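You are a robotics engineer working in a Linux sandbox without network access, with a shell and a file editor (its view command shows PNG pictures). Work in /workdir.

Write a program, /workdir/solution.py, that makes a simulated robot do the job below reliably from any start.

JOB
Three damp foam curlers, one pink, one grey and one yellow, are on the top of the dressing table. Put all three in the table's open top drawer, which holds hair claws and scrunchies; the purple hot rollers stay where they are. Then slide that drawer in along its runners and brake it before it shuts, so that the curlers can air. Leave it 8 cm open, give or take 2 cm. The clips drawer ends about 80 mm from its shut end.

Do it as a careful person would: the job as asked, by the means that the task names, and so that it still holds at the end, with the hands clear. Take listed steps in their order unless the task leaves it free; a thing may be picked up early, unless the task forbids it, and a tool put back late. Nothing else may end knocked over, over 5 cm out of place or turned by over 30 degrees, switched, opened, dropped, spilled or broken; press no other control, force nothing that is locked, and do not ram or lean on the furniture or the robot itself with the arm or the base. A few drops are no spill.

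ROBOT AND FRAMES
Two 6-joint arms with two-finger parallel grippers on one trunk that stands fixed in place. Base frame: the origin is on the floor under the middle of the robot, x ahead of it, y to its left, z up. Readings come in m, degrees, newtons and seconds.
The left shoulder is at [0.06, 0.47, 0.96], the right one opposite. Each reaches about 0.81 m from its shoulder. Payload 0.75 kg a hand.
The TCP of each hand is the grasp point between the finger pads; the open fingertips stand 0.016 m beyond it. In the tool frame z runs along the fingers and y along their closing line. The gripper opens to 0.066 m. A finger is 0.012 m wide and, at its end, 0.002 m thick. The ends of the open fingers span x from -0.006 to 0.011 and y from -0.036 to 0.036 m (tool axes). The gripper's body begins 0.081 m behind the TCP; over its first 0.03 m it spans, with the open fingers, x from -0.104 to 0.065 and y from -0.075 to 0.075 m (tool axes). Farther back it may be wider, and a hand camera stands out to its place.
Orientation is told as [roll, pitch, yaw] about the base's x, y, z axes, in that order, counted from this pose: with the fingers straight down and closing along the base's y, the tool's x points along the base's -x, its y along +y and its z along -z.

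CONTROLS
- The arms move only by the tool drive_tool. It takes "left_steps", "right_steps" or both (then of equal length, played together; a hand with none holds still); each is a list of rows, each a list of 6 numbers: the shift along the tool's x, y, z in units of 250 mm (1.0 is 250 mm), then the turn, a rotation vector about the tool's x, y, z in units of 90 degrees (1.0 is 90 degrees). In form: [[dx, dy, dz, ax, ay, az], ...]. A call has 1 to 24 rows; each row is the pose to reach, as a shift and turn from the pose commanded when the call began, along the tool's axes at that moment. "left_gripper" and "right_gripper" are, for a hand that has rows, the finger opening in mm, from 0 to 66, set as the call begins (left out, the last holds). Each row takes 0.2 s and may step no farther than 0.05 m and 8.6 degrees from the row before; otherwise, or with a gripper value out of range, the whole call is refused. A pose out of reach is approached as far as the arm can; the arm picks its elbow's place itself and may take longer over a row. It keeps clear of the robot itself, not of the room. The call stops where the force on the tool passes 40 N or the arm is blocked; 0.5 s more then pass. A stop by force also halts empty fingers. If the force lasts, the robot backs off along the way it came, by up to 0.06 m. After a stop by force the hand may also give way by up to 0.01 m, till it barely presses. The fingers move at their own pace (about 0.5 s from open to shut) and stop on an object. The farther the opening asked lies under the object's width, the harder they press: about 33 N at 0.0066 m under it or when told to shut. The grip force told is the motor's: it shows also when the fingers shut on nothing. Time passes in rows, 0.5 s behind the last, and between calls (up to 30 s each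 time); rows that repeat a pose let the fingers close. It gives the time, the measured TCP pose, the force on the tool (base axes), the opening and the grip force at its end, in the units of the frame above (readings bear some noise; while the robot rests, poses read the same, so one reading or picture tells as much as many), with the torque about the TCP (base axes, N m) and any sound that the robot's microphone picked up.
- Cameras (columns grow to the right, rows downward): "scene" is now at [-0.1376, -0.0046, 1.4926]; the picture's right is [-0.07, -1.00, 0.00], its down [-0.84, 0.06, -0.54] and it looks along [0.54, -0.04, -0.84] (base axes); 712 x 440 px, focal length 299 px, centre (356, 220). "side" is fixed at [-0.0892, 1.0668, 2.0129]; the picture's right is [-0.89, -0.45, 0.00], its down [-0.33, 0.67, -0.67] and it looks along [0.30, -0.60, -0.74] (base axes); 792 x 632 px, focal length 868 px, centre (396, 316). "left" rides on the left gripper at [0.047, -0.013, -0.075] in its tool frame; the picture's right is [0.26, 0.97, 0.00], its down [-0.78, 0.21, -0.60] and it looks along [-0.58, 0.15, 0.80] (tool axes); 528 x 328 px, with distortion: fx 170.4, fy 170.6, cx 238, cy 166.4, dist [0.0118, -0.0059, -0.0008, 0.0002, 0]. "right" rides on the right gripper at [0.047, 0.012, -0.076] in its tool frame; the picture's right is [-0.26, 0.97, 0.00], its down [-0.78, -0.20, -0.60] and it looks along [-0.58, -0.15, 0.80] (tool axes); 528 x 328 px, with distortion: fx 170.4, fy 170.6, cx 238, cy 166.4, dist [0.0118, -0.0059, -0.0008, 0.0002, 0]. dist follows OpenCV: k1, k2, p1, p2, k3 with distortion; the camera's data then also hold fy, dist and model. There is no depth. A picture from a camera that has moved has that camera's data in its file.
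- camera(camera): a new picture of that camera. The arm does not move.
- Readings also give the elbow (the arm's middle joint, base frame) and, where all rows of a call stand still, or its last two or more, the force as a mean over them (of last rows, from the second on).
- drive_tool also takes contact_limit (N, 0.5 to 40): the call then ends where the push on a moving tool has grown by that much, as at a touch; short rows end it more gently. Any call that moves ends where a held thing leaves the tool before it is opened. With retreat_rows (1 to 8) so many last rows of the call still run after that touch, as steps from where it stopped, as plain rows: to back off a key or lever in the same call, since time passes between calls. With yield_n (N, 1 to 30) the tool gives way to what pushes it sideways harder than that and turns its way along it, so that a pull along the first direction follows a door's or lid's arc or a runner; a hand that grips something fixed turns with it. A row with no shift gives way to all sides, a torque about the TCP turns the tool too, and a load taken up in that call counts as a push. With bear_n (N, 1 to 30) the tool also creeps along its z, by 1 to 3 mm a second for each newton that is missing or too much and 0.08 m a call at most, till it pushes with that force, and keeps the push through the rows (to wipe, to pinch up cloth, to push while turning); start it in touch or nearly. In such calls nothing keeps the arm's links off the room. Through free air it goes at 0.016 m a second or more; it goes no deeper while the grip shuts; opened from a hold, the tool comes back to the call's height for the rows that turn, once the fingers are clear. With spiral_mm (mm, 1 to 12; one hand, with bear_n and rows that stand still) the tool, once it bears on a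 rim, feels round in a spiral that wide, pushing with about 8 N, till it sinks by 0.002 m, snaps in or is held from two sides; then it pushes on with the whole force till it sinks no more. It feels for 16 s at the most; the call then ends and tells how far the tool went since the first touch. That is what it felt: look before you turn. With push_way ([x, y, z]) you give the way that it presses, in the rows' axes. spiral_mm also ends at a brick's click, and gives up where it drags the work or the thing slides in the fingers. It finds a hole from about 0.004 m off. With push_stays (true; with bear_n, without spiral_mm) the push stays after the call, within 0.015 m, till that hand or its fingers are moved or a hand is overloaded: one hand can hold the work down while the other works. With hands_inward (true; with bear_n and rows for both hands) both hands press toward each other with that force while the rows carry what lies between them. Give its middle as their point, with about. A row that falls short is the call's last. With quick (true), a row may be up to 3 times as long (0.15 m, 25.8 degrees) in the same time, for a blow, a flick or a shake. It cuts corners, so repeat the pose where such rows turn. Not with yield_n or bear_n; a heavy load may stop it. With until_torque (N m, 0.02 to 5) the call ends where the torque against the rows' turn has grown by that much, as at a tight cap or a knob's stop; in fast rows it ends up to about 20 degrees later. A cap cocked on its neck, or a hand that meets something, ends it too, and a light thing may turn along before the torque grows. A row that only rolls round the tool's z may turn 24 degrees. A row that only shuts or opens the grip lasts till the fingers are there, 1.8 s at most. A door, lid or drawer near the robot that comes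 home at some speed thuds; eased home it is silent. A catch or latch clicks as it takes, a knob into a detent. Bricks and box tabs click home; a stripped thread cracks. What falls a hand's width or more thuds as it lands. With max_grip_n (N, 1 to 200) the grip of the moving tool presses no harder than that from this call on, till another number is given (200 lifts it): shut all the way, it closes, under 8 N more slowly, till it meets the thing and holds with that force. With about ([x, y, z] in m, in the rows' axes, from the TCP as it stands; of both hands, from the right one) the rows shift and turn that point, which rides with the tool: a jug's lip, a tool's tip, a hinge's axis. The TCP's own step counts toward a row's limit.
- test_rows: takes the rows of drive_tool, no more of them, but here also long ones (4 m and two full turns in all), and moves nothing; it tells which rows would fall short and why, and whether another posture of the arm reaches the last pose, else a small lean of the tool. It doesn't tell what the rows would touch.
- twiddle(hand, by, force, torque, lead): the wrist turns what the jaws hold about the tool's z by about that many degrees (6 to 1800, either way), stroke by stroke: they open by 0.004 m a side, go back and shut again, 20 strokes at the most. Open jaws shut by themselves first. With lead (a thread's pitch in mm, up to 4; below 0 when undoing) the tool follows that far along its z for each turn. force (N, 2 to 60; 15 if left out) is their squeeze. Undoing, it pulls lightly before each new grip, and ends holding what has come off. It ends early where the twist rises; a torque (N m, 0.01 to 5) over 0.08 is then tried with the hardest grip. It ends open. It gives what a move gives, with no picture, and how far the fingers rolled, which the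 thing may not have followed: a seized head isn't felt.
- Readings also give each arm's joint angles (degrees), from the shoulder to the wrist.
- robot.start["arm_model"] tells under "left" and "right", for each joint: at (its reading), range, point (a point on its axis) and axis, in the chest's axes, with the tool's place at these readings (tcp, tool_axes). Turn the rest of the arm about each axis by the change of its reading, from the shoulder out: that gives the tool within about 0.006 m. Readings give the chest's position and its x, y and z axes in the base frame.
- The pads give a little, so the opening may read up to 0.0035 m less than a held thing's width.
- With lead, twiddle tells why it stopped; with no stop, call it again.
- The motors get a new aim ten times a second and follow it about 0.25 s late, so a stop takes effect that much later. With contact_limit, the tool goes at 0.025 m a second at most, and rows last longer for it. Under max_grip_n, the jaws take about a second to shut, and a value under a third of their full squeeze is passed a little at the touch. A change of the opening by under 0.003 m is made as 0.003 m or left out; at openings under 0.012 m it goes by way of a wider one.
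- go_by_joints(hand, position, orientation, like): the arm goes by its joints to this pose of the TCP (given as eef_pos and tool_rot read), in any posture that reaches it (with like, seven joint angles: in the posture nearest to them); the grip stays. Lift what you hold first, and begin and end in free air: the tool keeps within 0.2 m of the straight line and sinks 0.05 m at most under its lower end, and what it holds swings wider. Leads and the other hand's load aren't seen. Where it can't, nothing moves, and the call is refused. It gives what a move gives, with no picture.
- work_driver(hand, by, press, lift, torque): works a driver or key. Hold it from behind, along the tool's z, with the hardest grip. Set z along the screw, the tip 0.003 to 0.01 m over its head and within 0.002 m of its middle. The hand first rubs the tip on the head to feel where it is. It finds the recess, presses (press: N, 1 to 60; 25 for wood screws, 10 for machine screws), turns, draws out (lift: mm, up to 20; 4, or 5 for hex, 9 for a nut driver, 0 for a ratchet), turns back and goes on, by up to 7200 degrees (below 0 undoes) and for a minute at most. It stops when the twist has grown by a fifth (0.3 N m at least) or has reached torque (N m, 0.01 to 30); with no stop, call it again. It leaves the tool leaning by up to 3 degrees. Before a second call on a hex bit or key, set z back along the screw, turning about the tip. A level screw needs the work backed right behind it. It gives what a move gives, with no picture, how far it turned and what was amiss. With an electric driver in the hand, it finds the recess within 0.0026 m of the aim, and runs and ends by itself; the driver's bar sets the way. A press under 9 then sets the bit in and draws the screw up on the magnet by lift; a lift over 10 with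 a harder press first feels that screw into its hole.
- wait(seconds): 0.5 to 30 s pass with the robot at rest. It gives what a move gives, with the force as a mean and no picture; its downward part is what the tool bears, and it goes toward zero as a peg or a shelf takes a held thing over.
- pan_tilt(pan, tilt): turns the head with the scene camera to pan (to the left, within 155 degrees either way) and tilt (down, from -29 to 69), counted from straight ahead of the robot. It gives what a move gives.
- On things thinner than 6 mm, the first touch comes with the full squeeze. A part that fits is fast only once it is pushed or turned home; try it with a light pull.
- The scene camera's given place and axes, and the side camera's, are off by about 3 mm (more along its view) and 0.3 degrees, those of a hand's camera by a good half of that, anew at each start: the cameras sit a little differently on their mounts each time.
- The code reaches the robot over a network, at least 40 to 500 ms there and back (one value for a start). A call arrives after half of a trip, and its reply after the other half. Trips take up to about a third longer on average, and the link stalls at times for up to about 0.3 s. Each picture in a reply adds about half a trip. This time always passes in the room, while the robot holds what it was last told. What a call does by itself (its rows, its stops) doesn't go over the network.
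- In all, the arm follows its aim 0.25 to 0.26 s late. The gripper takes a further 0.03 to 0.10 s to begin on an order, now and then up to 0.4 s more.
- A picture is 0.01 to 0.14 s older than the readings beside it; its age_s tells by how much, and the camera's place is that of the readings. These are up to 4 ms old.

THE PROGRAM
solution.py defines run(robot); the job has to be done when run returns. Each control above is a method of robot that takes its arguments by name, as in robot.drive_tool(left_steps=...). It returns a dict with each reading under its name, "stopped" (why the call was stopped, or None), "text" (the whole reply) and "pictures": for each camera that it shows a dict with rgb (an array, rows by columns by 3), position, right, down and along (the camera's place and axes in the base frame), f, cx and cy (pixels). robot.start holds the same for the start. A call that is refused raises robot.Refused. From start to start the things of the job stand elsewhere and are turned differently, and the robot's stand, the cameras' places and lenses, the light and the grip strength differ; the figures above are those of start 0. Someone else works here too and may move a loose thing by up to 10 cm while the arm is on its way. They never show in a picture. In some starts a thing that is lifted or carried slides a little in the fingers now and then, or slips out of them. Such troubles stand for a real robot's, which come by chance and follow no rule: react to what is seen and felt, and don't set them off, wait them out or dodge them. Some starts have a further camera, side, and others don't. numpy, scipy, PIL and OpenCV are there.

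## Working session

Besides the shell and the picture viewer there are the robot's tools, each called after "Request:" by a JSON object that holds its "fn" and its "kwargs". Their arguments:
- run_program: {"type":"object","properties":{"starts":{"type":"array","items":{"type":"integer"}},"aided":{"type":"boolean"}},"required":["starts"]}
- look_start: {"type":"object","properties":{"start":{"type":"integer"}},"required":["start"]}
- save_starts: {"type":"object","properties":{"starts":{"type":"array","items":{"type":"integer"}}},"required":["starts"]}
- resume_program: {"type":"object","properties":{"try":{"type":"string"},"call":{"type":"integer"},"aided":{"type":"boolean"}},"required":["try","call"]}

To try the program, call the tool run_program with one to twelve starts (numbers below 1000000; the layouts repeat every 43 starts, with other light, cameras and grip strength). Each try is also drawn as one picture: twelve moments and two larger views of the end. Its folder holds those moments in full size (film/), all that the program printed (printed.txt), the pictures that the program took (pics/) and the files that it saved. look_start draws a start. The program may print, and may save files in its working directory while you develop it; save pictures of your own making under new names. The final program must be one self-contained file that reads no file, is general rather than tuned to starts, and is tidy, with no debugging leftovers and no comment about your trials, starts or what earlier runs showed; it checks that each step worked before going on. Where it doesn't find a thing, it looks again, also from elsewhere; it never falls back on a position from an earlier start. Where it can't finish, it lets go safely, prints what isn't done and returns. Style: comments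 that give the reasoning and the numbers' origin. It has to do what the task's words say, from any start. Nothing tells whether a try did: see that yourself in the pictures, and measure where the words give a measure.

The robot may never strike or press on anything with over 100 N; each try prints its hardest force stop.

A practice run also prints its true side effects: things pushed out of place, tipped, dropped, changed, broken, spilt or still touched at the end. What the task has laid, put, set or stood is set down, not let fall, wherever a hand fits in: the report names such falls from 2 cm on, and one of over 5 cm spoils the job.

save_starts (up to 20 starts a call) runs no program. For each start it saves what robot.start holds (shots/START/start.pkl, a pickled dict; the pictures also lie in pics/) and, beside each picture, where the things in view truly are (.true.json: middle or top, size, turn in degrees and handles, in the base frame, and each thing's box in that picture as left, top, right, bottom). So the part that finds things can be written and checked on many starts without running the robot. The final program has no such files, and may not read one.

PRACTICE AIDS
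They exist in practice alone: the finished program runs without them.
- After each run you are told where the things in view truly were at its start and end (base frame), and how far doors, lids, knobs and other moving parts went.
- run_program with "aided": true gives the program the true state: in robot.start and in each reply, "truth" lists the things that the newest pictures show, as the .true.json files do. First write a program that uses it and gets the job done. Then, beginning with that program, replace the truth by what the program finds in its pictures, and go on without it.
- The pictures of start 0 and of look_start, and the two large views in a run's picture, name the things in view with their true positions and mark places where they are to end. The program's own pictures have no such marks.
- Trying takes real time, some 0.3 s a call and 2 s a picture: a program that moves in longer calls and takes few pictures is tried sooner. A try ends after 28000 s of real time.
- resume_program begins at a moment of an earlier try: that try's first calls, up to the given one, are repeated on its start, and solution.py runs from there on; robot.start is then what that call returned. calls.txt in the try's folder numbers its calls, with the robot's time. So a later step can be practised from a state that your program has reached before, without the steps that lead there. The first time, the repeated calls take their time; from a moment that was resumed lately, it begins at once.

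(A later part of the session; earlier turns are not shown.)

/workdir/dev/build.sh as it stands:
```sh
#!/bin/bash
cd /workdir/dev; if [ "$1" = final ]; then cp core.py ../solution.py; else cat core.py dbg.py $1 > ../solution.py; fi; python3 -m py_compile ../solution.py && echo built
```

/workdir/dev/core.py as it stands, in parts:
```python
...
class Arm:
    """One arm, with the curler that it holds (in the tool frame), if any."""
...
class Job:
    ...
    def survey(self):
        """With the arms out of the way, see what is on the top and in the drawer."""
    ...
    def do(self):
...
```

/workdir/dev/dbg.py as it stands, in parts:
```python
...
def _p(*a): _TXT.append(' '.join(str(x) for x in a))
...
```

Request:
{"fn": "run_program", "kwargs": {"starts": [296213,289028,254783,22597,108931,383967,255586,224371,357577,238992,240022,456760]}}

```text
start 296213: the program ran to its end; ended at 353 s after 197 calls; force stops 0; side effects: curler was dropped, not set down; picture: runs/035_start296213/film.png
truly, at the start (base frame, m): foam curler middle [0.607, 0.088, 0.891], turned 154.0 degrees; clips drawer top [0.583, -0.143, 0.665], turned -96.0 degrees; foam curler middle [0.615, 0.273, 0.891], turned 169.0 degrees; foam curler middle [0.709, 0.333, 0.891], turned -13.0 degrees; clips drawer middle [0.515, -0.137, 0.699], slid to 0.21 (shut 0.0, open 0.385); nail polish cap middle [0.597, -0.215, 0.902], turned -96.0 degrees; makeup brush middle [0.585, -0.035, 0.866], turned -96.0 degrees; nail polish bottle middle [0.597, -0.215, 0.879], turned -96.0 degrees; scrunchie middle [0.394, -0.152, 0.675], turned -92.0 degrees; scrunchie middle [0.406, -0.051, 0.675], turned -98.0 degrees; hair claw jaw middle [0.403, -0.265, 0.68], turned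 to -0.0 degrees (shut 0.0, open 42.0); hair claw jaw middle [0.389, 0.041, 0.68], turned to -0.0 degrees (shut 0.0, open 42.0); hair claw middle [0.406, 0.038, 0.688], turned -100.0 degrees; hair claw middle [0.42, -0.269, 0.688], turned -104.0 degrees
truly, at the end (base frame, m): foam curler middle [0.584, -0.066, 0.68], turned -1.0 degrees; foam curler middle [0.59, -0.133, 0.696], turned -179.0 degrees; foam curler middle [0.581, -0.183, 0.696], turned 39.0 degrees; clips drawer middle [0.646, -0.15, 0.699], slid to 0.0789 (shut 0.0, open 0.385); hairbrush middle [0.534, -0.611, 0.88], turned -93.0 degrees; wax warmer dial middle [0.634, -0.669, 0.904], turned to 0.0 degrees (shut 0.0, open 180.0)
truly, parts that move: clips drawer slides from 0 (shut) to 385 (open) mm: 210 at the start, 78.9 to 210 on the way, 78.9 at the end; hair claw jaw turns from 0 (shut) to 42 (open) degrees: -0 at the start, -0 to -0 on the way, -0 at the end; hair claw jaw turns from 0 (shut) to 42 (open) degrees: -0 at the start, -0 to -0 on the way, -0 at the end; wax warmer dial turns from 0 (shut) to 180 (open) degrees: 0 at the start, 0 to 0 on the way, 0 at the end; battery cover turns from 0 (shut) to 100 (open) degrees: -0 at the start, -0 to -0 on the way, -0 at the end; mirror light key slides from 0 (shut) to 2 (open) mm: -0 at the start, -0 to -0 on the way, -0 at the end; hot roller switch turns from -8 (shut) to 8 (open) degrees: -8 at the start, -8 to -8 on the way, -8 at the end; makeup mirror head turns from 0 (shut) to 40 (open) degrees: 0 at the start, 0 to 0 on the way, 0 at the end
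Trying again: the left arm was stopped in row 4 (right hand): the held thing left the tool; the commanded pose is now the measured one.
Done: the curlers are in the drawer, 77 mm open.

start 289028: the program ran to its end; ended at 367 s after 196 calls; force stops 0; side effects: none; picture: runs/035_start289028/film.png
truly, at the start (base frame, m): foam curler middle [0.53, 0.122, 0.891], turned 8.0 degrees; clips drawer top [0.575, -0.193, 0.665], turned -87.0 degrees; foam curler middle [0.53, 0.283, 0.891], turned -176.0 degrees; foam curler middle [0.549, 0.223, 0.891], turned 0.0 degrees; clips drawer middle [0.506, -0.197, 0.699], slid to 0.21 (shut 0.0, open 0.385); powder compact lid middle [0.543, 0.756, 0.875], turned to -0.0 degrees (shut 0.0, open 125.0); hot roller middle [0.56, 0.627, 0.891], turned -87.0 degrees; powder compact middle [0.543, 0.756, 0.866], turned -73.0 degrees; hot roller middle [0.564, 0.557, 0.891], turned -87.0 degrees; hot roller middle [0.568, 0.487, 0.891], turned -87.0 degrees; steamer key middle [0.678, 0.802, 0.922], slid to -0.0 (shut 0.0, open 0.002); nail polish cap middle [0.6, -0.262, 0.902], turned -87.0 degrees; makeup brush middle [0.56, -0.085, 0.866], turned -87.0 degrees; nail polish bottle middle [0.6, -0.262, 0.879], turned -87.0 degrees; hot roller switch middle [0.681, 0.524, 0.897], turned to -8.0 degrees (shut -8.0, open 8.0); rechargeable battery middle [0.545, 0.356, 0.867], turned -87.0 degrees
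truly, at the end (base frame, m): foam curler middle [0.577, -0.168, 0.696], turned -41.0 degrees; foam curler middle [0.582, -0.278, 0.696], turned -153.0 degrees; foam curler middle [0.578, -0.224, 0.696], turned -19.0 degrees; clips drawer middle [0.634, -0.19, 0.699], slid to 0.0824 (shut 0.0, open 0.385); hot roller middle [0.56, 0.627, 0.891], turned -87.0 degrees; hot roller middle [0.564, 0.557, 0.891], turned -87.0 degrees; hot roller middle [0.568, 0.487, 0.891], turned -87.0 degrees; powder compact lid middle [0.543, 0.756, 0.875], turned to -0.0 degrees (shut 0.0, open 125.0); powder compact middle [0.543, 0.756, 0.866], turned -73.0 degrees; hairbrush middle [0.598, -0.663, 0.88], turned -84.0 degrees
truly, parts that move: clips drawer slides from 0 (shut) to 385 (open) mm: 210 at the start, 82.4 to 210 on the way, 82.4 at the end; powder compact lid turns from 0 (shut) to 125 (open) degrees: -0 at the start, -0 to -0 on the way, -0 at the end; steamer key slides from 0 (shut) to 2 (open) mm: -0 at the start, -0 to -0 on the way, -0 at the end; hot roller switch turns from -8 (shut) to 8 (open) degrees: -8 at the start, -8 to -8 on the way, -8 at the end; battery cover turns from 0 (shut) to 100 (open) degrees: -0 at the start, -0 to -0 on the way, -0 at the end; mirror light key slides from 0 (shut) to 2 (open) mm: -0 at the start, -0 to -0 on the way, -0 at the end; hair claw jaw turns from 0 (shut) to 42 (open) degrees: -0 at the start, -0 to -0 on the way, -0 at the end; hair claw jaw turns from 0 (shut) to 42 (open) degrees: -0 at the start, -0 to -0 on the way, -0 at the end
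Done: the curlers are in the drawer, 82 mm open.

start 254783: the program ran to its end; ended at 336 s after 186 calls; force stops 0; side effects: none; picture: runs/035_start254783/film.png
truly, at the start (base frame, m): foam curler middle [0.622, 0.182, 0.891], turned 168.0 degrees; clips drawer top [0.625, -0.103, 0.665], turned -86.0 degrees; foam curler middle [0.573, 0.317, 0.891], turned 91.0 degrees; foam curler middle [0.697, 0.389, 0.891], turned 105.0 degrees; clips drawer middle [0.557, -0.108, 0.699], slid to 0.21 (shut 0.0, open 0.385); makeup brush middle [0.608, 0.005, 0.866], turned -86.0 degrees; nail polish cap middle [0.651, -0.171, 0.902], turned -86.0 degrees; nail polish bottle middle [0.651, -0.171, 0.879], turned -86.0 degrees; scrunchie middle [0.435, -0.042, 0.675], turned -88.0 degrees; hair claw jaw middle [0.402, 0.045, 0.68], turned to -0.0 degrees (shut 0.0, open 42.0); scrunchie middle [0.44, -0.144, 0.675], turned -82.0 degrees; hair claw middle [0.42, 0.045, 0.688], turned -90.0 degrees
truly, at the end (base frame, m): foam curler middle [0.624, -0.133, 0.696], turned 162.0 degrees; foam curler middle [0.622, -0.071, 0.696], turned -113.0 degrees; foam curler middle [0.627, -0.198, 0.696], turned -63.0 degrees; clips drawer middle [0.684, -0.099, 0.699], slid to 0.0823 (shut 0.0, open 0.385); hot roller middle [0.602, 0.647, 0.891], turned -86.0 degrees; hot roller middle [0.607, 0.577, 0.891], turned -86.0 degrees; hot roller middle [0.597, 0.717, 0.891], turned -86.0 degrees
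truly, parts that move: clips drawer slides from 0 (shut) to 385 (open) mm: 210 at the start, 82.3 to 210 on the way, 82.3 at the end; hair claw jaw turns from 0 (shut) to 42 (open) degrees: -0 at the start, -0 to -0 on the way, -0 at the end; battery cover turns from 0 (shut) to 100 (open) degrees: -0 at the start, -0 to -0 on the way, -0 at the end; mirror light key slides from 0 (shut) to 2 (open) mm: -0 at the start, -0 to -0 on the way, -0 at the end; hot roller switch turns from -8 (shut) to 8 (open) degrees: -8 at the start, -8 to -8 on the way, -8 at the end; makeup mirror head turns from 0 (shut) to 40 (open) degrees: 0 at the start, 0 to 0 on the way, 0 at the end; hair dryer switch slides from 0 (shut) to 16 (open) mm: -0 at the start, -0 to -0 on the way, -0 at the end; hair claw jaw turns from 0 (shut) to 42 (open) degrees: -0 at the start, -0 to -0 on the way, -0 at the end
Done: the curlers are in the drawer, 82 mm open.

start 22597: the program ran to its end; ended at 380 s after 192 calls; force stops 0; side effects: none; picture: runs/035_start22597/film.png
truly, at the start (base frame, m): foam curler middle [0.725, 0.245, 0.891], turned 27.0 degrees; clips drawer top [0.591, -0.119, 0.665], turned -88.0 degrees; foam curler middle [0.587, 0.354, 0.891], turned -84.0 degrees; foam curler middle [0.593, 0.191, 0.891], turned 98.0 degrees; clips drawer middle [0.522, -0.122, 0.699], slid to 0.21 (shut 0.0, open 0.385); makeup brush middle [0.578, -0.011, 0.866], turned -88.0 degrees; nail polish cap middle [0.615, -0.189, 0.902], turned -88.0 degrees; nail polish bottle middle [0.615, -0.189, 0.879], turned -88.0 degrees; scrunchie middle [0.403, -0.053, 0.675], turned -90.0 degrees; hair claw jaw middle [0.373, 0.036, 0.68], turned to -0.0 degrees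 (shut 0.0, open 42.0); rechargeable battery middle [0.57, 0.43, 0.867], turned -88.0 degrees; scrunchie middle [0.405, -0.155, 0.675], turned -84.0 degrees; hair claw middle [0.391, 0.035, 0.688], turned -92.0 degrees; hair claw jaw middle [0.431, 0.037, 0.68], turned to -0.0 degrees (shut 0.0, open 42.0); hair claw middle [0.449, 0.039, 0.688], turned -86.0 degrees
truly, at the end (base frame, m): 
truly, parts that move: clips drawer slides from 0 (shut) to 385 (open) mm: 210 at the start, 84.1 to 210 on the way, 84.1 at the end; hair claw jaw turns from 0 (shut) to 42 (open) degrees: -0 at the start, -0 to -0 on the way, -0 at the end; hair claw jaw turns from 0 (shut) to 42 (open) degrees: -0 at the start, -0 to -0 on the way, -0 at the end; mirror light key slides from 0 (shut) to 2 (open) mm: -0 at the start, -0 to -0 on the way, -0 at the end; battery cover turns from 0 (shut) to 100 (open) degrees: -0 at the start, -0 to -0 on the way, -0 at the end; hair dryer switch slides from 0 (shut) to 16 (open) mm: -0 at the start, -0 to -0 on the way, -0 at the end; makeup mirror head turns from 0 (shut) to 40 (open) degrees: 0 at the start, 0 to 0 on the way, 0 at the end; hair claw jaw turns from 0 (shut) to 42 (open) degrees: -0 at the start, -0 to -0 on the way, -0 at the end
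Done: the curlers are in the drawer, 84 mm open.

start 108931: the program ran to its end; ended at 208 s after 138 calls; force stops 0; side effects: none; picture: runs/035_start108931/film.png
truly, at the start (base frame, m): foam curler middle [0.445, 0.582, 0.891], turned -168.0 degrees; clips drawer top [0.554, 0.236, 0.665], turned -52.0 degrees; foam curler middle [0.344, 0.445, 0.891], turned -61.0 degrees; foam curler middle [0.387, 0.622, 0.891], turned 120.0 degrees; clips drawer middle [0.5, 0.193, 0.699], slid to 0.21 (shut 0.0, open 0.385); makeup brush middle [0.479, 0.315, 0.866], turned -52.0 degrees; rechargeable battery middle [0.212, 0.667, 0.867], turned -52.0 degrees; lipstick cap middle [0.283, 0.723, 0.911], turned -52.0 degrees; lipstick middle [0.283, 0.723, 0.875], turned -52.0 degrees; hair dryer middle [0.632, 0.462, 0.885], turned 118.0 degrees; hair dryer switch middle [0.663, 0.418, 0.911], slid to -0.0 (shut 0.0, open 0.016); battery cover middle [0.462, 0.751, 0.894], turned to -0.0 degrees (shut 0.0, open 100.0); makeup mirror head middle [0.52, 0.797, 1.06], turned to 0.0 degrees (shut 0.0, open 40.0); mirror light key middle [0.508, 0.713, 0.878], slid to -0.0 (shut 0.0, open 0.002)
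truly, at the end (base frame, m): foam curler middle [0.6, 0.189, 0.696], turned 128.0 degrees; foam curler middle [0.537, 0.265, 0.696], turned -99.0 degrees; foam curler middle [0.566, 0.23, 0.696], turned 73.0 degrees; clips drawer middle [0.602, 0.274, 0.699], slid to 0.0794 (shut 0.0, open 0.385); lipstick cap middle [0.283, 0.723, 0.911], turned -52.0 degrees; rechargeable battery middle [0.212, 0.667, 0.867], turned -52.0 degrees; lipstick middle [0.283, 0.723, 0.875], turned -52.0 degrees; hot roller middle [0.155, 0.787, 0.891], turned -52.0 degrees; makeup mirror head middle [0.52, 0.797, 1.06], turned to 0.0 degrees (shut 0.0, open 40.0); battery cover middle [0.462, 0.751, 0.894], turned to -0.0 degrees (shut 0.0, open 100.0); hot roller switch middle [0.226, 0.882, 0.897], turned to -8.0 degrees (shut -8.0, open 8.0); hot roller middle [0.111, 0.842, 0.891], turned -52.0 degrees; mirror light key middle [0.508, 0.713, 0.878], slid to -0.0 (shut 0.0, open 0.002); lighted makeup mirror middle [0.495, 0.777, 0.945], turned -52.0 degrees; hot roller lid middle [0.267, 0.966, 0.955], turned to -0.0 degrees (shut 0.0, open 105.0); hot roller middle [0.068, 0.897, 0.891], turned -52.0 degrees
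truly, parts that move: clips drawer slides from 0 (shut) to 385 (open) mm: 210 at the start, 79.4 to 210 on the way, 79.4 at the end; hair dryer switch slides from 0 (shut) to 16 (open) mm: -0 at the start, -0 to -0 on the way, -0 at the end; battery cover turns from 0 (shut) to 100 (open) degrees: -0 at the start, -0 to -0 on the way, -0 at the end; makeup mirror head turns from 0 (shut) to 40 (open) degrees: 0 at the start, 0 to 0 on the way, 0 at the end; mirror light key slides from 0 (shut) to 2 (open) mm: -0 at the start, -0 to -0 on the way, -0 at the end; hot roller switch turns from -8 (shut) to 8 (open) degrees: -8 at the start, -8 to -8 on the way, -8 at the end; hot roller lid turns from 0 (shut) to 105 (open) degrees: -0 at the start, -0 to -0 on the way, -0 at the end; hair claw jaw turns from 0 (shut) to 42 (open) degrees: -0 at the start, -0 to -0 on the way, -0 at the end
Trying again: the yellow curler is not before the left hand.
Done: the curlers are in the drawer, 79 mm open.

start 383967: the program ran to its end; ended at 285 s after 163 calls; force stops 0; side effects: none; picture: runs/035_start383967/film.png
truly, at the start (base frame, m): foam curler middle [0.694, 0.236, 0.891], turned -112.0 degrees; clips drawer top [0.576, -0.109, 0.665], turned -89.0 degrees; foam curler middle [0.624, 0.301, 0.891], turned 170.0 degrees; foam curler middle [0.538, 0.228, 0.891], turned -5.0 degrees; clips drawer middle [0.508, -0.111, 0.699], slid to 0.21 (shut 0.0, open 0.385); hot roller middle [0.59, 0.711, 0.891], turned -89.0 degrees; hot roller middle [0.591, 0.641, 0.891], turned -89.0 degrees; powder compact lid middle [0.577, 0.841, 0.875], turned to -0.0 degrees (shut 0.0, open 125.0); powder compact middle [0.577, 0.841, 0.866],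 turned -75.0 degrees; nail polish cap middle [0.598, -0.179, 0.902], turned -89.0 degrees; makeup brush middle [0.565, -0.001, 0.866], turned -89.0 degrees; hot roller middle [0.593, 0.571, 0.891], turned -89.0 degrees; nail polish bottle middle [0.598, -0.179, 0.879], turned -89.0 degrees; scrunchie middle [0.389, -0.141, 0.675], turned -85.0 degrees; scrunchie middle [0.389, -0.039, 0.675], turned -91.0 degrees; hair claw middle [0.379, 0.049, 0.688], turned -93.0 degrees
truly, at the end (base frame, m): foam curler middle [0.578, -0.186, 0.696], turned 78.0 degrees; foam curler middle [0.58, -0.138, 0.696], turned 154.0 degrees; foam curler middle [0.567, -0.074, 0.696], turned -63.0 degrees; clips drawer middle [0.633, -0.108, 0.699], slid to 0.0842 (shut 0.0, open 0.385); hot roller middle [0.593, 0.571, 0.891], turned -89.0 degrees; hot roller middle [0.591, 0.641, 0.891], turned -89.0 degrees; hairbrush middle [0.583, -0.579, 0.88], turned -86.0 degrees; hot roller middle [0.59, 0.711, 0.891], turned -89.0 degrees; rechargeable battery middle [0.565, 0.44, 0.867], turned -89.0 degrees
truly, parts that move: clips drawer slides from 0 (shut) to 385 (open) mm: 210 at the start, 84.2 to 210 on the way, 84.2 at the end; powder compact lid turns from 0 (shut) to 125 (open) degrees: -0 at the start, -0 to -0 on the way, -0 at the end; hair claw jaw turns from 0 (shut) to 42 (open) degrees: -0 at the start, -0 to -0 on the way, -0 at the end; battery cover turns from 0 (shut) to 100 (open) degrees: -0 at the start, -0 to -0 on the way, -0 at the end; mirror light key slides from 0 (shut) to 2 (open) mm: -0 at the start, -0 to -0 on the way, -0 at the end; hair claw jaw turns from 0 (shut) to 42 (open) degrees: -0 at the start, -0 to -0 on the way, -0 at the end; hair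 claw jaw turns from 0 (shut) to 42 (open) degrees: -0 at the start, -0 to -0 on the way, -0 at the end; hair claw jaw turns from 0 (shut) to 42 (open) degrees: -0 at the start, -0 to -0 on the way, -0 at the end
Done: the curlers are in the drawer, 83 mm open.

start 255586: the program ran to its end; ended at 319 s after 171 calls; force stops 0; side effects: none; picture: runs/035_start255586/film.png
truly, at the start (base frame, m): foam curler middle [0.656, 0.259, 0.891], turned -141.0 degrees; clips drawer top [0.559, -0.122, 0.665], turned -84.0 degrees; foam curler middle [0.507, 0.333, 0.891], turned 176.0 degrees; foam curler middle [0.609, 0.182, 0.891], turned -76.0 degrees; clips drawer middle [0.491, -0.129, 0.699], slid to 0.21 (shut 0.0, open 0.385); hot roller middle [0.508, 0.697, 0.891], turned -84.0 degrees; powder compact lid middle [0.486, 0.826, 0.875], turned to -0.0 degrees (shut 0.0, open 125.0); powder compact middle [0.486, 0.826, 0.866], turned -70.0 degrees; hot roller middle [0.515, 0.628, 0.891], turned -84.0 degrees; makeup brush middle [0.539, -0.015, 0.866], turned -84.0 degrees; hot roller middle [0.522, 0.558, 0.891], turned -84.0 degrees; nail polish cap middle [0.587, -0.189, 0.902], turned -84.0 degrees; nail polish bottle middle [0.587, -0.189, 0.879], turned -84.0 degrees; steamer key middle [0.619, 0.877, 0.922], slid to -0.0 (shut 0.0, open 0.002); hot roller switch middle [0.633, 0.599, 0.897], turned to -8.0 degrees (shut -8.0, open 8.0); scrunchie middle [0.367, -0.066, 0.675], turned -86.0 degrees
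truly, at the end (base frame, m): foam curler middle [0.559, -0.139, 0.696], turned 126.0 degrees; foam curler middle [0.562, -0.191, 0.696], turned -153.0 degrees; foam curler middle [0.552, -0.092, 0.696], turned -147.0 degrees; clips drawer middle [0.618, -0.116, 0.699], slid to 0.082 (shut 0.0, open 0.385); hot roller middle [0.515, 0.628, 0.891], turned -84.0 degrees; hot roller middle [0.522, 0.558, 0.891], turned -84.0 degrees; hot roller middle [0.508, 0.697, 0.891], turned -84.0 degrees; rechargeable battery middle [0.505, 0.425, 0.867], turned -84.0 degrees; powder compact lid middle [0.486, 0.826, 0.875], turned to -0.0 degrees (shut 0.0, open 125.0); powder compact middle [0.486, 0.826, 0.866], turned -70.0 degrees; lipstick cap middle [0.595, 0.435, 0.911], turned -84.0 degrees; hairbrush middle [0.603, -0.59, 0.88], turned -81.0 degrees; hot roller switch middle [0.633, 0.599, 0.897], turned to -8.0 degrees (shut -8.0, open 8.0)
truly, parts that move: clips drawer slides from 0 (shut) to 385 (open) mm: 210 at the start, 82 to 210 on the way, 82 at the end; powder compact lid turns from 0 (shut) to 125 (open) degrees: -0 at the start, -0 to -0 on the way, -0 at the end; steamer key slides from 0 (shut) to 2 (open) mm: -0 at the start, -0 to -0 on the way, -0 at the end; hot roller switch turns from -8 (shut) to 8 (open) degrees: -8 at the start, -8 to -8 on the way, -8 at the end; hair claw jaw turns from 0 (shut) to 42 (open) degrees: -0 at the start, -0 to -0 on the way, -0 at the end; mirror light key slides from 0 (shut) to 2 (open) mm: -0 at the start, -0 to -0 on the way, -0 at the end; battery cover turns from 0 (shut) to 100 (open) degrees: -0 at the start, -0 to -0 on the way, -0 at the end; hair dryer switch slides from 0 (shut) to 16 (open) mm: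 -0 at the start, -0 to -0 on the way, -0 at the end
Done: the curlers are in the drawer, 82 mm open.

start 224371: the program ran to its end; ended at 412 s after 257 calls; force stops 3, the hardest at 46 N; side effects: none; picture: runs/035_start224371/film.png
truly, at the start (base frame, m): foam curler middle [0.701, 0.138, 0.891], turned 22.0 degrees; clips drawer top [0.566, -0.16, 0.665], turned -94.0 degrees; foam curler middle [0.576, 0.235, 0.891], turned 80.0 degrees; foam curler middle [0.656, 0.306, 0.891], turned -97.0 degrees; clips drawer middle [0.498, -0.155, 0.699], slid to 0.21 (shut 0.0, open 0.385); makeup brush middle [0.565, -0.051, 0.866], turned -94.0 degrees; nail polish cap middle [0.582, -0.231, 0.902], turned -94.0 degrees; nail polish bottle middle [0.582, -0.231, 0.879], turned -94.0 degrees; scrunchie middle [0.387, -0.072, 0.675], turned -96.0 degrees; scrunchie middle [0.377, -0.173, 0.675], turned -91.0 degrees; hair claw middle [0.385, 0.017, 0.688], turned -99.0 degrees; hair claw jaw middle [0.426, 0.014, 0.68], turned to -0.0 degrees (shut 0.0, open 42.0); hair claw middle [0.444, 0.014, 0.688], turned -93.0 degrees
truly, at the end (base frame, m): 
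truly, parts that move: clips drawer slides from 0 (shut) to 385 (open) mm: 210 at the start, 106.6 to 210 on the way, 106.6 at the end; hair claw jaw turns from 0 (shut) to 42 (open) degrees: -0 at the start, -0 to -0 on the way, -0 at the end; wax warmer dial turns from 0 (shut) to 180 (open) degrees: 0 at the start, 0 to 0 on the way, 0 at the end; battery cover turns from 0 (shut) to 100 (open) degrees: -0 at the start, -0 to -0 on the way, -0 at the end; mirror light key slides from 0 (shut) to 2 (open) mm: -0 at the start, -0 to -0 on the way, -0 at the end; hot roller switch turns from -8 (shut) to 8 (open) degrees: -8 at the start, -8 to -8 on the way, -8 at the end; makeup mirror head turns from 0 (shut) to 40 (open) degrees: 0 at the start, 0 to 0 on the way, 0 at the end; hair dryer switch slides from 0 (shut) to 16 (open) mm: -0 at the start, -0 to -0 on the way, -0 at the end
Not done: the drawer does not stand 8 cm open.

start 357577: the program ran to its end; ended at 252 s after 155 calls; force stops 0; side effects: none; picture: runs/035_start357577/film.png
truly, at the start (base frame, m): foam curler middle [0.579, 0.268, 0.891], turned -96.0 degrees; clips drawer top [0.587, -0.058, 0.665], turned -91.0 degrees; foam curler middle [0.598, 0.198, 0.891], turned -10.0 degrees; foam curler middle [0.657, 0.249, 0.891], turned 172.0 degrees; clips drawer middle [0.519, -0.056, 0.699], slid to 0.21 (shut 0.0, open 0.385); nail polish cap middle [0.607, -0.128, 0.902], turned -91.0 degrees; makeup brush middle [0.58, 0.051, 0.866], turned -91.0 degrees; nail polish bottle middle [0.607, -0.128, 0.879], turned -91.0 degrees; rechargeable battery middle [0.599, 0.492, 0.867], turned -91.0 degrees; scrunchie middle [0.399, -0.081, 0.675], turned -88.0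 degrees; hair claw jaw middle [0.379, 0.111, 0.68], turned to -0.0 degrees (shut 0.0, open 42.0); hair claw middle [0.397, 0.109, 0.688], turned -96.0 degrees; scrunchie middle [0.403, 0.02, 0.675], turned -93.0 degrees; hair claw jaw middle [0.437, 0.109, 0.68], turned to -0.0 degrees (shut 0.0, open 42.0); hair claw middle [0.455, 0.109, 0.688], turned -90.0 degrees; hair claw jaw middle [0.417, -0.193, 0.68], turned to -0.0 degrees (shut 0.0, open 42.0)
truly, at the end (base frame, m): foam curler middle [0.591, -0.022, 0.696], turned -162.0 degrees; foam curler middle [0.585, -0.072, 0.696], turned -75.0 degrees; foam curler middle [0.591, -0.124, 0.696], turned 163.0 degrees; clips drawer middle [0.648, -0.059, 0.699], slid to 0.081 (shut 0.0, open 0.385); hairbrush middle [0.575, -0.527, 0.88], turned -88.0 degrees; rechargeable battery middle [0.599, 0.492, 0.867], turned -91.0 degrees; hot roller middle [0.632, 0.622, 0.891], turned -91.0 degrees
truly, parts that move: clips drawer slides from 0 (shut) to 385 (open) mm: 210 at the start, 81 to 210 on the way, 81 at the end; hair claw jaw turns from 0 (shut) to 42 (open) degrees: -0 at the start, -0 to -0 on the way, -0 at the end; hair claw jaw turns from 0 (shut) to 42 (open) degrees: -0 at the start, -0 to -0 on the way, -0 at the end; hair claw jaw turns from 0 (shut) to 42 (open) degrees: -0 at the start, -0 to -0 on the way, -0 at the end; battery cover turns from 0 (shut) to 100 (open) degrees: -0 at the start, -0 to -0 on the way, -0 at the end; mirror light key slides from 0 (shut) to 2 (open) mm: -0 at the start, -0 to -0 on the way, -0 at the end; hair dryer switch slides from 0 (shut) to 16 (open) mm: -0 at the start, -0 to -0 on the way, -0 at the end; hair claw jaw turns from 0 (shut) to 42 (open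) degrees: -0 at the start, -0 to -0 on the way, -0 at the end
Done: the curlers are in the drawer, 81 mm open.

start 238992: the program ran to its end; ended at 346 s after 192 calls; force stops 0; side effects: none; picture: runs/035_start238992/film.png
truly, at the start (base frame, m): foam curler middle [0.625, 0.123, 0.891], turned -55.0 degrees; clips drawer top [0.565, -0.217, 0.665], turned -95.0 degrees; foam curler middle [0.559, 0.161, 0.891], turned 2.0 degrees; foam curler middle [0.685, 0.261, 0.891], turned -101.0 degrees; clips drawer middle [0.497, -0.211, 0.699], slid to 0.21 (shut 0.0, open 0.385); makeup brush middle [0.565, -0.108, 0.866], turned -95.0 degrees; nail polish cap middle [0.581, -0.288, 0.902], turned -95.0 degrees; hair claw jaw middle [0.368, -0.036, 0.68], turned to -0.0 degrees (shut 0.0, open 42.0); nail polish bottle middle [0.581, -0.288, 0.879], turned -95.0 degrees; hair claw middle [0.386, -0.039, 0.688], turned -99.0 degrees; hair claw jaw middle [0.426, -0.042, 0.68], turned to -0.0 degrees (shut 0.0, open 42.0)
truly, at the end (base frame, m): foam curler middle [0.563, -0.222, 0.696], turned 15.0 degrees; foam curler middle [0.567, -0.181, 0.696], turned -43.0 degrees; foam curler middle [0.558, -0.268, 0.696], turned 101.0 degrees; clips drawer middle [0.627, -0.222, 0.699], slid to 0.0803 (shut 0.0, open 0.385); hairbrush middle [0.524, -0.685, 0.88], turned -92.0 degrees
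truly, parts that move: clips drawer slides from 0 (shut) to 385 (open) mm: 210 at the start, 80.3 to 218.6 on the way, 80.3 at the end; hair claw jaw turns from 0 (shut) to 42 (open) degrees: -0 at the start, -0 to -0 on the way, -0 at the end; hair claw jaw turns from 0 (shut) to 42 (open) degrees: -0 at the start, -0 to -0 on the way, -0 at the end; battery cover turns from 0 (shut) to 100 (open) degrees: -0 at the start, -0 to -0 on the way, -0 at the end; mirror light key slides from 0 (shut) to 2 (open) mm: -0 at the start, -0 to -0 on the way, -0 at the end; hot roller switch turns from -8 (shut) to 8 (open) degrees: -8 at the start, -8 to -8 on the way, -8 at the end; hair claw jaw turns from 0 (shut) to 42 (open) degrees: -0 at the start, -0 to -0 on the way, -0 at the end; hair claw jaw turns from 0 (shut) to 42 (open) degrees: -0 at the start, -0 to -0 on the way, -0 at the end
Done: the curlers are in the drawer, 78 mm open.

start 240022: the program ran to its end; ended at 232 s after 133 calls; force stops 0; side effects: none; picture: runs/035_start240022/film.png
truly, at the start (base frame, m): foam curler middle [0.279, 0.526, 0.891], turned -152.0 degrees; clips drawer top [0.532, 0.261, 0.665], turned -52.0 degrees; foam curler middle [0.22, 0.64, 0.891], turned 131.0 degrees; foam curler middle [0.347, 0.544, 0.891], turned 138.0 degrees; clips drawer middle [0.478, 0.218, 0.699], slid to 0.21 (shut 0.0, open 0.385); makeup brush middle [0.457, 0.34, 0.866], turned -52.0 degrees; hair dryer middle [0.611, 0.487, 0.885], turned 118.0 degrees; hair dryer switch middle [0.642, 0.443, 0.911], slid to -0.0 (shut 0.0, open 0.016); nail polish cap middle [0.592, 0.219, 0.902], turned -52.0 degrees; nail polish bottle middle [0.592, 0.219, 0.879], turned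 -52.0 degrees; lipstick cap middle [0.262, 0.748, 0.911], turned -52.0 degrees; rechargeable battery middle [0.192, 0.692, 0.867], turned -52.0 degrees; lipstick middle [0.262, 0.748, 0.875], turned -52.0 degrees; mirror light key middle [0.487, 0.738, 0.878], slid to -0.0 (shut 0.0, open 0.002); battery cover middle [0.442, 0.776, 0.894], turned to -0.0 degrees (shut 0.0, open 100.0); makeup mirror head middle [0.5, 0.822, 1.06], turned to 0.0 degrees (shut 0.0, open 40.0)
truly, at the end (base frame, m): foam curler middle [0.6, 0.182, 0.696], turned 130.0 degrees; foam curler middle [0.566, 0.224, 0.696], turned 31.0 degrees; foam curler middle [0.529, 0.27, 0.696], turned 83.0 degrees; clips drawer middle [0.584, 0.302, 0.699], slid to 0.0747 (shut 0.0, open 0.385); lipstick cap middle [0.262, 0.748, 0.911], turned -52.0 degrees; rechargeable battery middle [0.192, 0.692, 0.867], turned -52.0 degrees; lipstick middle [0.262, 0.748, 0.875], turned -52.0 degrees; hot roller middle [0.134, 0.813, 0.891], turned -52.0 degrees; makeup mirror head middle [0.5, 0.822, 1.06], turned to 0.0 degrees (shut 0.0, open 40.0); battery cover middle [0.442, 0.776, 0.894], turned to -0.0 degrees (shut 0.0, open 100.0); mirror light key middle [0.487, 0.738, 0.878], slid to -0.0 (shut 0.0, open 0.002); hot roller middle [0.091, 0.868, 0.891], turned -52.0 degrees; lighted makeup mirror middle [0.475, 0.802, 0.945], turned -52.0 degrees; hot roller lid middle [0.247, 0.992, 0.955], turned to -0.0 degrees (shut 0.0, open 105.0); makeup brush middle [0.457, 0.34, 0.866], turned -52.0 degrees; hair dryer middle [0.611, 0.487, 0.885], turned 118.0 degrees
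truly, parts that move: clips drawer slides from 0 (shut) to 385 (open) mm: 210 at the start, 74.7 to 210 on the way, 74.7 at the end; hair dryer switch slides from 0 (shut) to 16 (open) mm: -0 at the start, -0 to -0 on the way, -0 at the end; mirror light key slides from 0 (shut) to 2 (open) mm: -0 at the start, -0 to -0 on the way, -0 at the end; battery cover turns from 0 (shut) to 100 (open) degrees: -0 at the start, -0 to -0 on the way, -0 at the end; makeup mirror head turns from 0 (shut) to 40 (open) degrees: 0 at the start, 0 to 0 on the way, 0 at the end; hot roller switch turns from -8 (shut) to 8 (open) degrees: -8 at the start, -8 to -8 on the way, -8 at the end; hot roller lid turns from 0 (shut) to 105 (open) degrees: -0 at the start, -0 to -0 on the way, -0 at the end; hair claw jaw turns from 0 (shut) to 42 (open) degrees: -0 at the start, -0 to -0 on the way, -0 at the end
Done: the curlers are in the drawer, 75 mm open.

start 456760: the program ran to its end; ended at 310 s after 163 calls; force stops 0; side effects: none; picture: runs/035_start456760/film.png
truly, at the start (base frame, m): foam curler middle [0.732, 0.324, 0.891], turned -69.0 degrees; clips drawer top [0.636, -0.029, 0.665], turned -86.0 degrees; foam curler middle [0.628, 0.266, 0.891], turned 174.0 degrees; foam curler middle [0.663, 0.329, 0.891], turned -92.0 degrees; clips drawer middle [0.568, -0.034, 0.699], slid to 0.21 (shut 0.0, open 0.385); hot roller middle [0.613, 0.791, 0.891], turned -86.0 degrees; hot roller middle [0.618, 0.721, 0.891], turned -86.0 degrees; makeup brush middle [0.62, 0.079, 0.866], turned -86.0 degrees; nail polish cap middle [0.662, -0.097, 0.902], turned -86.0 degrees; hot roller middle [0.622, 0.652, 0.891], turned -86.0 degrees; powder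 compact lid middle [0.595, 0.92, 0.875], turned to -0.0 degrees (shut 0.0, open 125.0); powder compact middle [0.595, 0.92, 0.866], turned -72.0 degrees; nail polish bottle middle [0.662, -0.097, 0.879], turned -86.0 degrees; scrunchie middle [0.451, -0.069, 0.675], turned -83.0 degrees; scrunchie middle [0.446, 0.033, 0.675], turned -88.0 degrees
truly, at the end (base frame, m): 
truly, parts that move: clips drawer slides from 0 (shut) to 385 (open) mm: 210 at the start, 84.4 to 210 on the way, 84.4 at the end; powder compact lid turns from 0 (shut) to 125 (open) degrees: -0 at the start, -0 to -0 on the way, -0 at the end; hair dryer switch slides from 0 (shut) to 16 (open) mm: -0 at the start, -0 to -0 on the way, -0 at the end; mirror light key slides from 0 (shut) to 2 (open) mm: -0 at the start, -0 to -0 on the way, -0 at the end; battery cover turns from 0 (shut) to 100 (open) degrees: -0 at the start, -0 to -0 on the way, -0 at the end; hair claw jaw turns from 0 (shut) to 42 (open) degrees: -0 at the start, -0 to -0 on the way, -0 at the end; hair claw jaw turns from 0 (shut) to 42 (open) degrees: -0 at the start, -0 to -0 on the way, -0 at the end; hair claw jaw turns from 0 (shut) to 42 (open) degrees: -0 at the start, -0 to -0 on the way, -0 at the end
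Done: the curlers are in the drawer, 83 mm open.
```

View /workdir/runs/035_start224371/film.png

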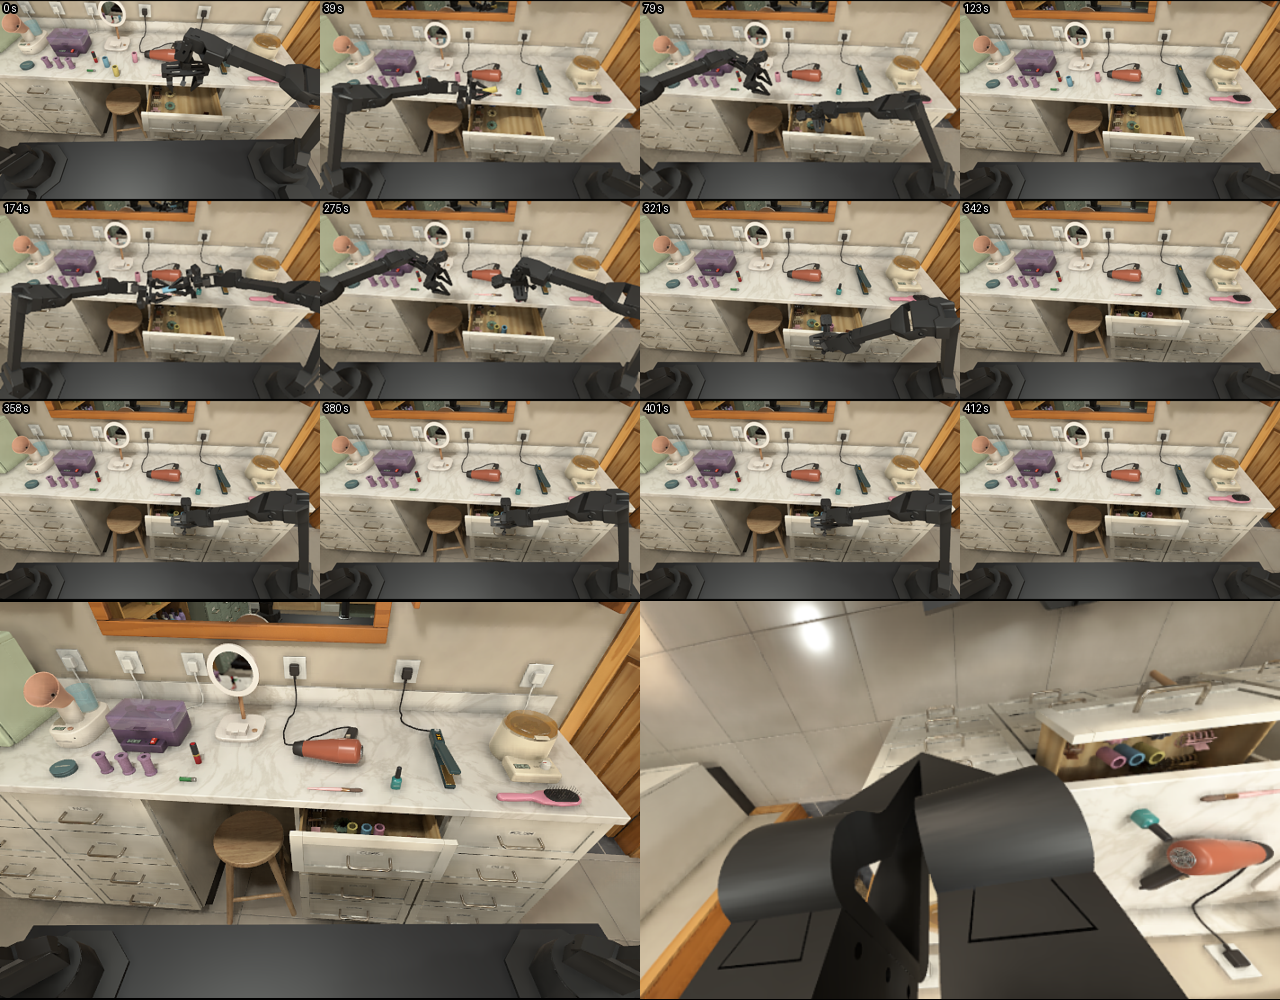

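```bash
cd /workdir/dev; cp core.py core_v5.py; cat mo.py; ls ../runs/035_start224371/pics | grep png | tr '\n' ' '; echo; sed -n 140,260p ../runs/035_start224371/calls.txt | awk '{printf "%s:%s:%s  ", $1,$2,substr($4,1,3)}'; echo; cat ../runs/035_start224371/printed.txt; tail -8 dbg.py; ls
```

```text
import sys,cv2,numpy as np,glob
d=sys.argv[1]; I=sys.argv[2:]
def im(i):
    f=glob.glob(f'/workdir/runs/{d}/pics/{int(i):03d}_*.png')[0]; a=cv2.imread(f)
    if a.shape[1]>600: a=a[110:330,190:544]
    a=np.ascontiguousarray(cv2.resize(a,(528,328))); cv2.putText(a,str(i),(5,20),0,.7,(0,255,0),2); return a
A=[im(i) for i in I]
while len(A)%3: A.append(A[0]*0)
cv2.imwrite('/workdir/dev/v/a.png',np.vstack([np.hstack(A[k:k+3]) for k in range(0,len(A),3)]))
000_left.png 000_right.png 000_scene.png 000_side.png 005_scene.png 007_scene.png 011_left.png 013_left.png 015_left.png 018_left.png 030_right.png 032_right.png 035_right.png 037_right.png 039_right.png 051_right.png 092_scene.png 095_left.png 098_left.png 100_left.png 102_left.png 115_right.png 117_right.png 119_right.png 121_right.png 124_right.png 135_right.png 151_scene.png 154_left.png 156_left.png 158_left.png 160_left.png 172_right.png 174_right.png 176_right.png 178_right.png 180_right.png 191_right.png 207_scene.png 217_scene.png 219_scene.png 221_scene.png 223_scene.png 226_scene.png 228_scene.png 230_scene.png 232_scene.png 234_scene.png 238_scene.png 240_scene.png 249_scene.png 251_scene.png 253_scene.png 257_scene.png 266_scene.png 268_scene.png 270_scene.png 274_scene.png 283_scene.png 285_scene.png 287_scene.png 291_scene.png 
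140:243.5:dri  141:247.3:dri  142:247.4:cam  143:248.5:dri  144:248.5:cam  145:249.6:dri  146:249.7:cam  147:251.0:dri  148:251.2:cam  149:252.3:dri  150:252.3:cam  151:257.0:dri  152:258.4:dri  153:260.3:dri  154:261.5:dri  155:263.1:dri  156:266.6:dri  157:270.2:dri  158:274.9:dri  159:274.9:cam  160:276.7:dri  161:278.6:dri  162:280.0:dri  163:281.4:dri  164:282.8:dri  165:284.2:dri  166:285.6:dri  167:286.9:dri  168:288.2:dri  169:289.1:dri  170:291.3:dri  171:293.7:dri  172:297.7:dri  173:301.5:dri  174:301.5:cam  175:305.9:dri  176:309.9:dri  177:310.8:dri  178:312.2:dri  179:313.6:dri  180:315.0:dri  181:315.8:dri  182:317.6:dri  183:317.6:cam  184:319.4:dri  185:319.5:cam  186:321.4:dri  187:321.4:cam  188:323.4:dri  189:323.4:cam  190:325.3:dri  191:327.2:dri  192:327.3:cam  193:329.1:dri  194:329.2:cam  195:331.1:dri  196:331.1:cam  197:332.8:dri  198:332.8:cam  199:334.3:dri  200:334.3:cam  201:336.2:dri  202:337.5:dri  203:341.5:dri  204:341.6:cam  205:342.8:pan  206:342.9:cam  207:344.6:pan  208:345.4:dri  209:349.3:dri  210:350.3:dri  211:351.7:dri  212:353.1:dri  213:354.4:dri  214:355.8:dri  215:355.9:cam  216:357.5:dri  217:357.6:cam  218:359.1:dri  219:359.1:cam  220:360.8:dri  221:362.4:dri  222:366.3:dri  223:366.4:cam  224:367.2:dri  225:371.2:dri  226:372.2:dri  227:373.6:dri  228:375.0:dri  229:376.3:dri  230:377.1:dri  231:378.5:dri  232:378.6:cam  233:380.2:dri  234:380.3:cam  235:381.7:dri  236:381.8:cam  237:383.4:dri  238:385.0:dri  239:389.0:dri  240:389.1:cam  241:389.9:dri  242:393.9:dri  243:394.9:dri  244:396.2:dri  245:397.6:dri  246:399.0:dri  247:399.8:dri  248:401.2:dri  249:401.2:cam  250:402.7:dri  251:402.8:cam  252:404.2:dri  253:404.3:cam  254:406.1:dri  255:407.7:dri  256:411.7:dri  257:411.7:cam  
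Not done: the drawer does not stand 8 cm open.
_wrap('plan_grasp', lambda o, a: o and f'{o.arm.side} {o.curler.colour} pitch {np.degrees(np.arccos(-o.axes[2,2])):.0f} swing {heading_of(o.axes[:,2])-heading_of(o.curler.centre-o.arm.shoulder):.0f} open {o.opening} score {o.score*1000:.1f}')
_wrap('plan_berth', lambda o, a: o and f'{a[0].side} {a[2].from_base(o.position)*1000} tilt {o.tilt} score {o.score*1000:.1f}')
def run(robot):
    try: _run(_R(robot))
    finally:
        for d in _LOG:
            for p in d['pictures'].values(): p['rgb'] = cv2.imencode('.png', p['rgb'])[1]
        pickle.dump(_LOG, open('log.pkl', 'wb')); open('trace.txt', 'w').write('\n'.join(_TXT) + '\n')
build.sh
col.py
common.py
core.py
core_h14.pkl
core_old.py
core_v1.py
core_v2.py
core_v2_h14.pkl
core_v3.py
core_v4.py
core_v5.py
dbg.py
ed.py
en.py
fake.py
fr.py
fr2.py
fr3.py
geo.py
geo2.py
h1.py
h10.py
h11.py
h12.py
h13.py
h14.py
h15.py
h16.py
h17.py
h18.py
h19.py
h2.py
h3.pkl
h3.py
h4.py
h5.py
h5.txt
h6.py
h7.py
h8.py
h9.py
herr.py
hs.py
kin.py
mo.py
mont.py
mv.py
p1.py
pf.py
probe.py
pv.py
q1.py
q2.py
sm.py
t1.py
t2.py
t3.py
t4.py
t5.py
t6.py
t7.py
t8.py
v
x1.py
x2.py
x3.py
x4.py
x5.py
```

```bash
cd /workdir/dev; python3 mo.py 035_start224371 230 232 234 238 249 251 253 257 270; for f in x1.py x2.py x3.py x4.py x5.py; do echo "== $f"; head -20 $f; done
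```

```text
== x1.py

def _run(robot):
    j=Job(robot); a=j.arms[0]; p=a.position; ax=a.axes
    j.look('side')
    for z in (0.755,0.735,0.715,0.705,0.70,0.70):
        a.move(np.append(p[:2],z),ax,step=0.008)
    j.look('side'); j.look('left'); j.look('scene')
    print('\n'.join(_TXT))
== x2.py

def _run(robot):
    j=Job(robot); j.stow_curlers=lambda: (j.survey(), j.waiting.clear())
    j.do(); print('\n'.join(l[:120] for l in _TXT if 'slide_drawer<do' in l or 'find_opening' in l))
== x3.py

def _do(self):
    self.locate_table()
    arm = self.arms[0]
    def go(span, step, pitch=55, swing=10, z=0.09):
        axes = aim(-25 + swing, pitch)
        w = arm.shoulder + turn(UP, -25) @ [np.sqrt(span**2 - z**2), 0, z]
        for k in range(5):
            try:
                arm.move(w + HAND * axes[:, 2], axes, step); return
            except Mishap as m:
                _p('   STOP', str(m)[-150:], 'span', np.linalg.norm(arm.position - HAND*arm.axes[:,2] - arm.shoulder).round(4))
    go(0.53, 0.04, z=0.2)
    for far in (0.592, 0.599):
      for step in (0.04, 0.02, 0.008):
        _p('== far', far, 'step', step)
        go(far, step, z=0.17); go(0.54, step, z=0.2)
    arm.park()
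Job.do = _do
== x4.py

# experiment: tip the first curler of each colour over at low height, so that it lies; head camera blind to the last one
_pick = Job.pick; _N = [0]
def _pk(s):
    arm = _pick(s); _N[0] += 1
    if _N[0] in (1, 3):
        p, ax = _S['grip']
        rng = np.random.default_rng(int(abs(p[0]) * 1e4))
        ax2 = turn(UP, rng.uniform(-40, 40)) @ ax @ turn(TOOL_Y, -35)
        arm.move(p + .05 * UP, ax2); arm.move(p + .006 * UP, ax2, step=.01)
        arm.release(); _p('=== DROPPED'); arm.move(p + .12 * UP, ax2)
        raise Mishap('experiment')
    return arm
Job.pick = _pk
_g = Arm.grip
def _grip(s, c): _S['grip'] = s.position, s.axes; _g(s, c)
Arm.grip = _grip
_fr = find_resting
def find_resting(view, colour, level, region, sight):
    if sight is HEAD_SIGHT and len(_S['job'].stowed) == 2: return None
== x5.py

# experiment: true place of the held curler just before it is let go, and after
_rel = Arm.release
def _release(s, opening=WIDE):
    j = _S['job']
    if s.held and s.position[2] < .75:
        c = s.load(); o = []
        for k in range(2):
            T = [t for t in s.robot.r.camera(camera=s.side)['truth'] if t['name'] == 'foam curler']
            if T:
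                t = min(T, key=lambda t: np.linalg.norm(t['centre'] - c.centre)); o += [(t['centre'] - c.centre) @ j.table.axes.T * 1000, t['tilt']]
            if k == 0: _rel(s, opening)
        _p('TRUE', s.side, j.table.from_base(c.centre) * 1000, *o)
    else: _rel(s, opening)
Arm.release = _release
```

View /workdir/dev/v/a.png

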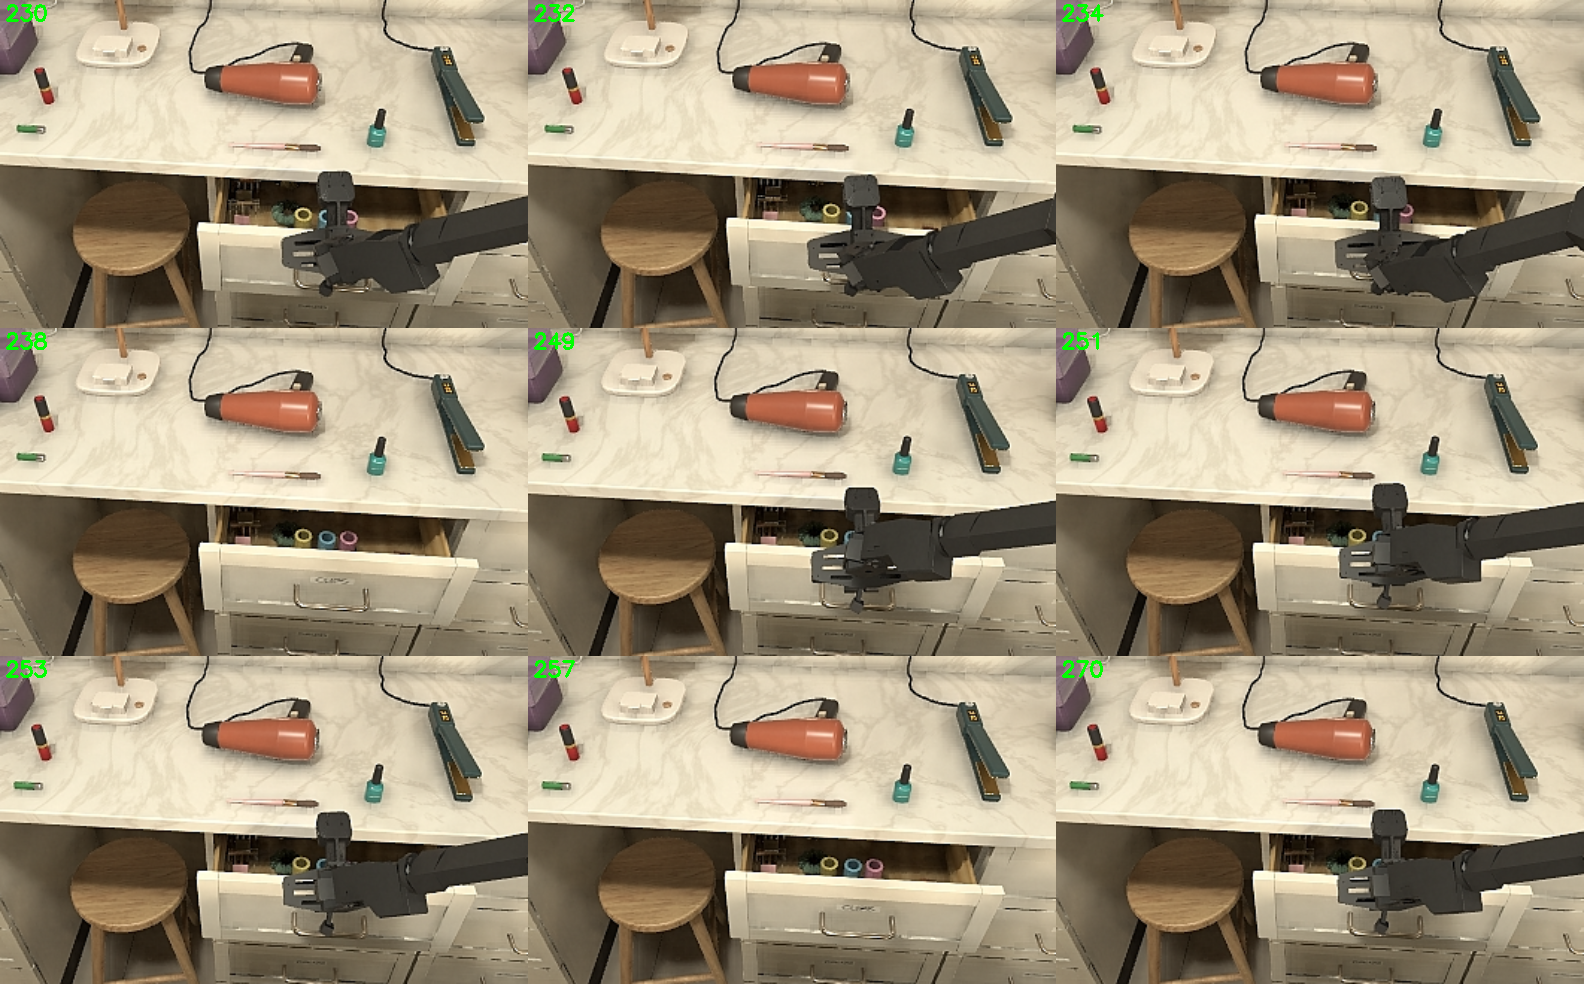

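```bash
cd /workdir/dev; cat > x6.py <<'EOF'

_d2 = Arm.drive
def _drv2(s, *a, **k):
    o = _d2(s, *a, **k)
    if o: _p('   STOP', s.readings['t'], o[:120])
    return o
Arm.drive = _drv2
def _run(robot):
    j=Job(robot); j.stow_curlers=lambda: (j.survey(), j.waiting.clear())
    j.search=lambda: None
    j.do()
EOF
./build.sh x6.py
```

```text
built
```

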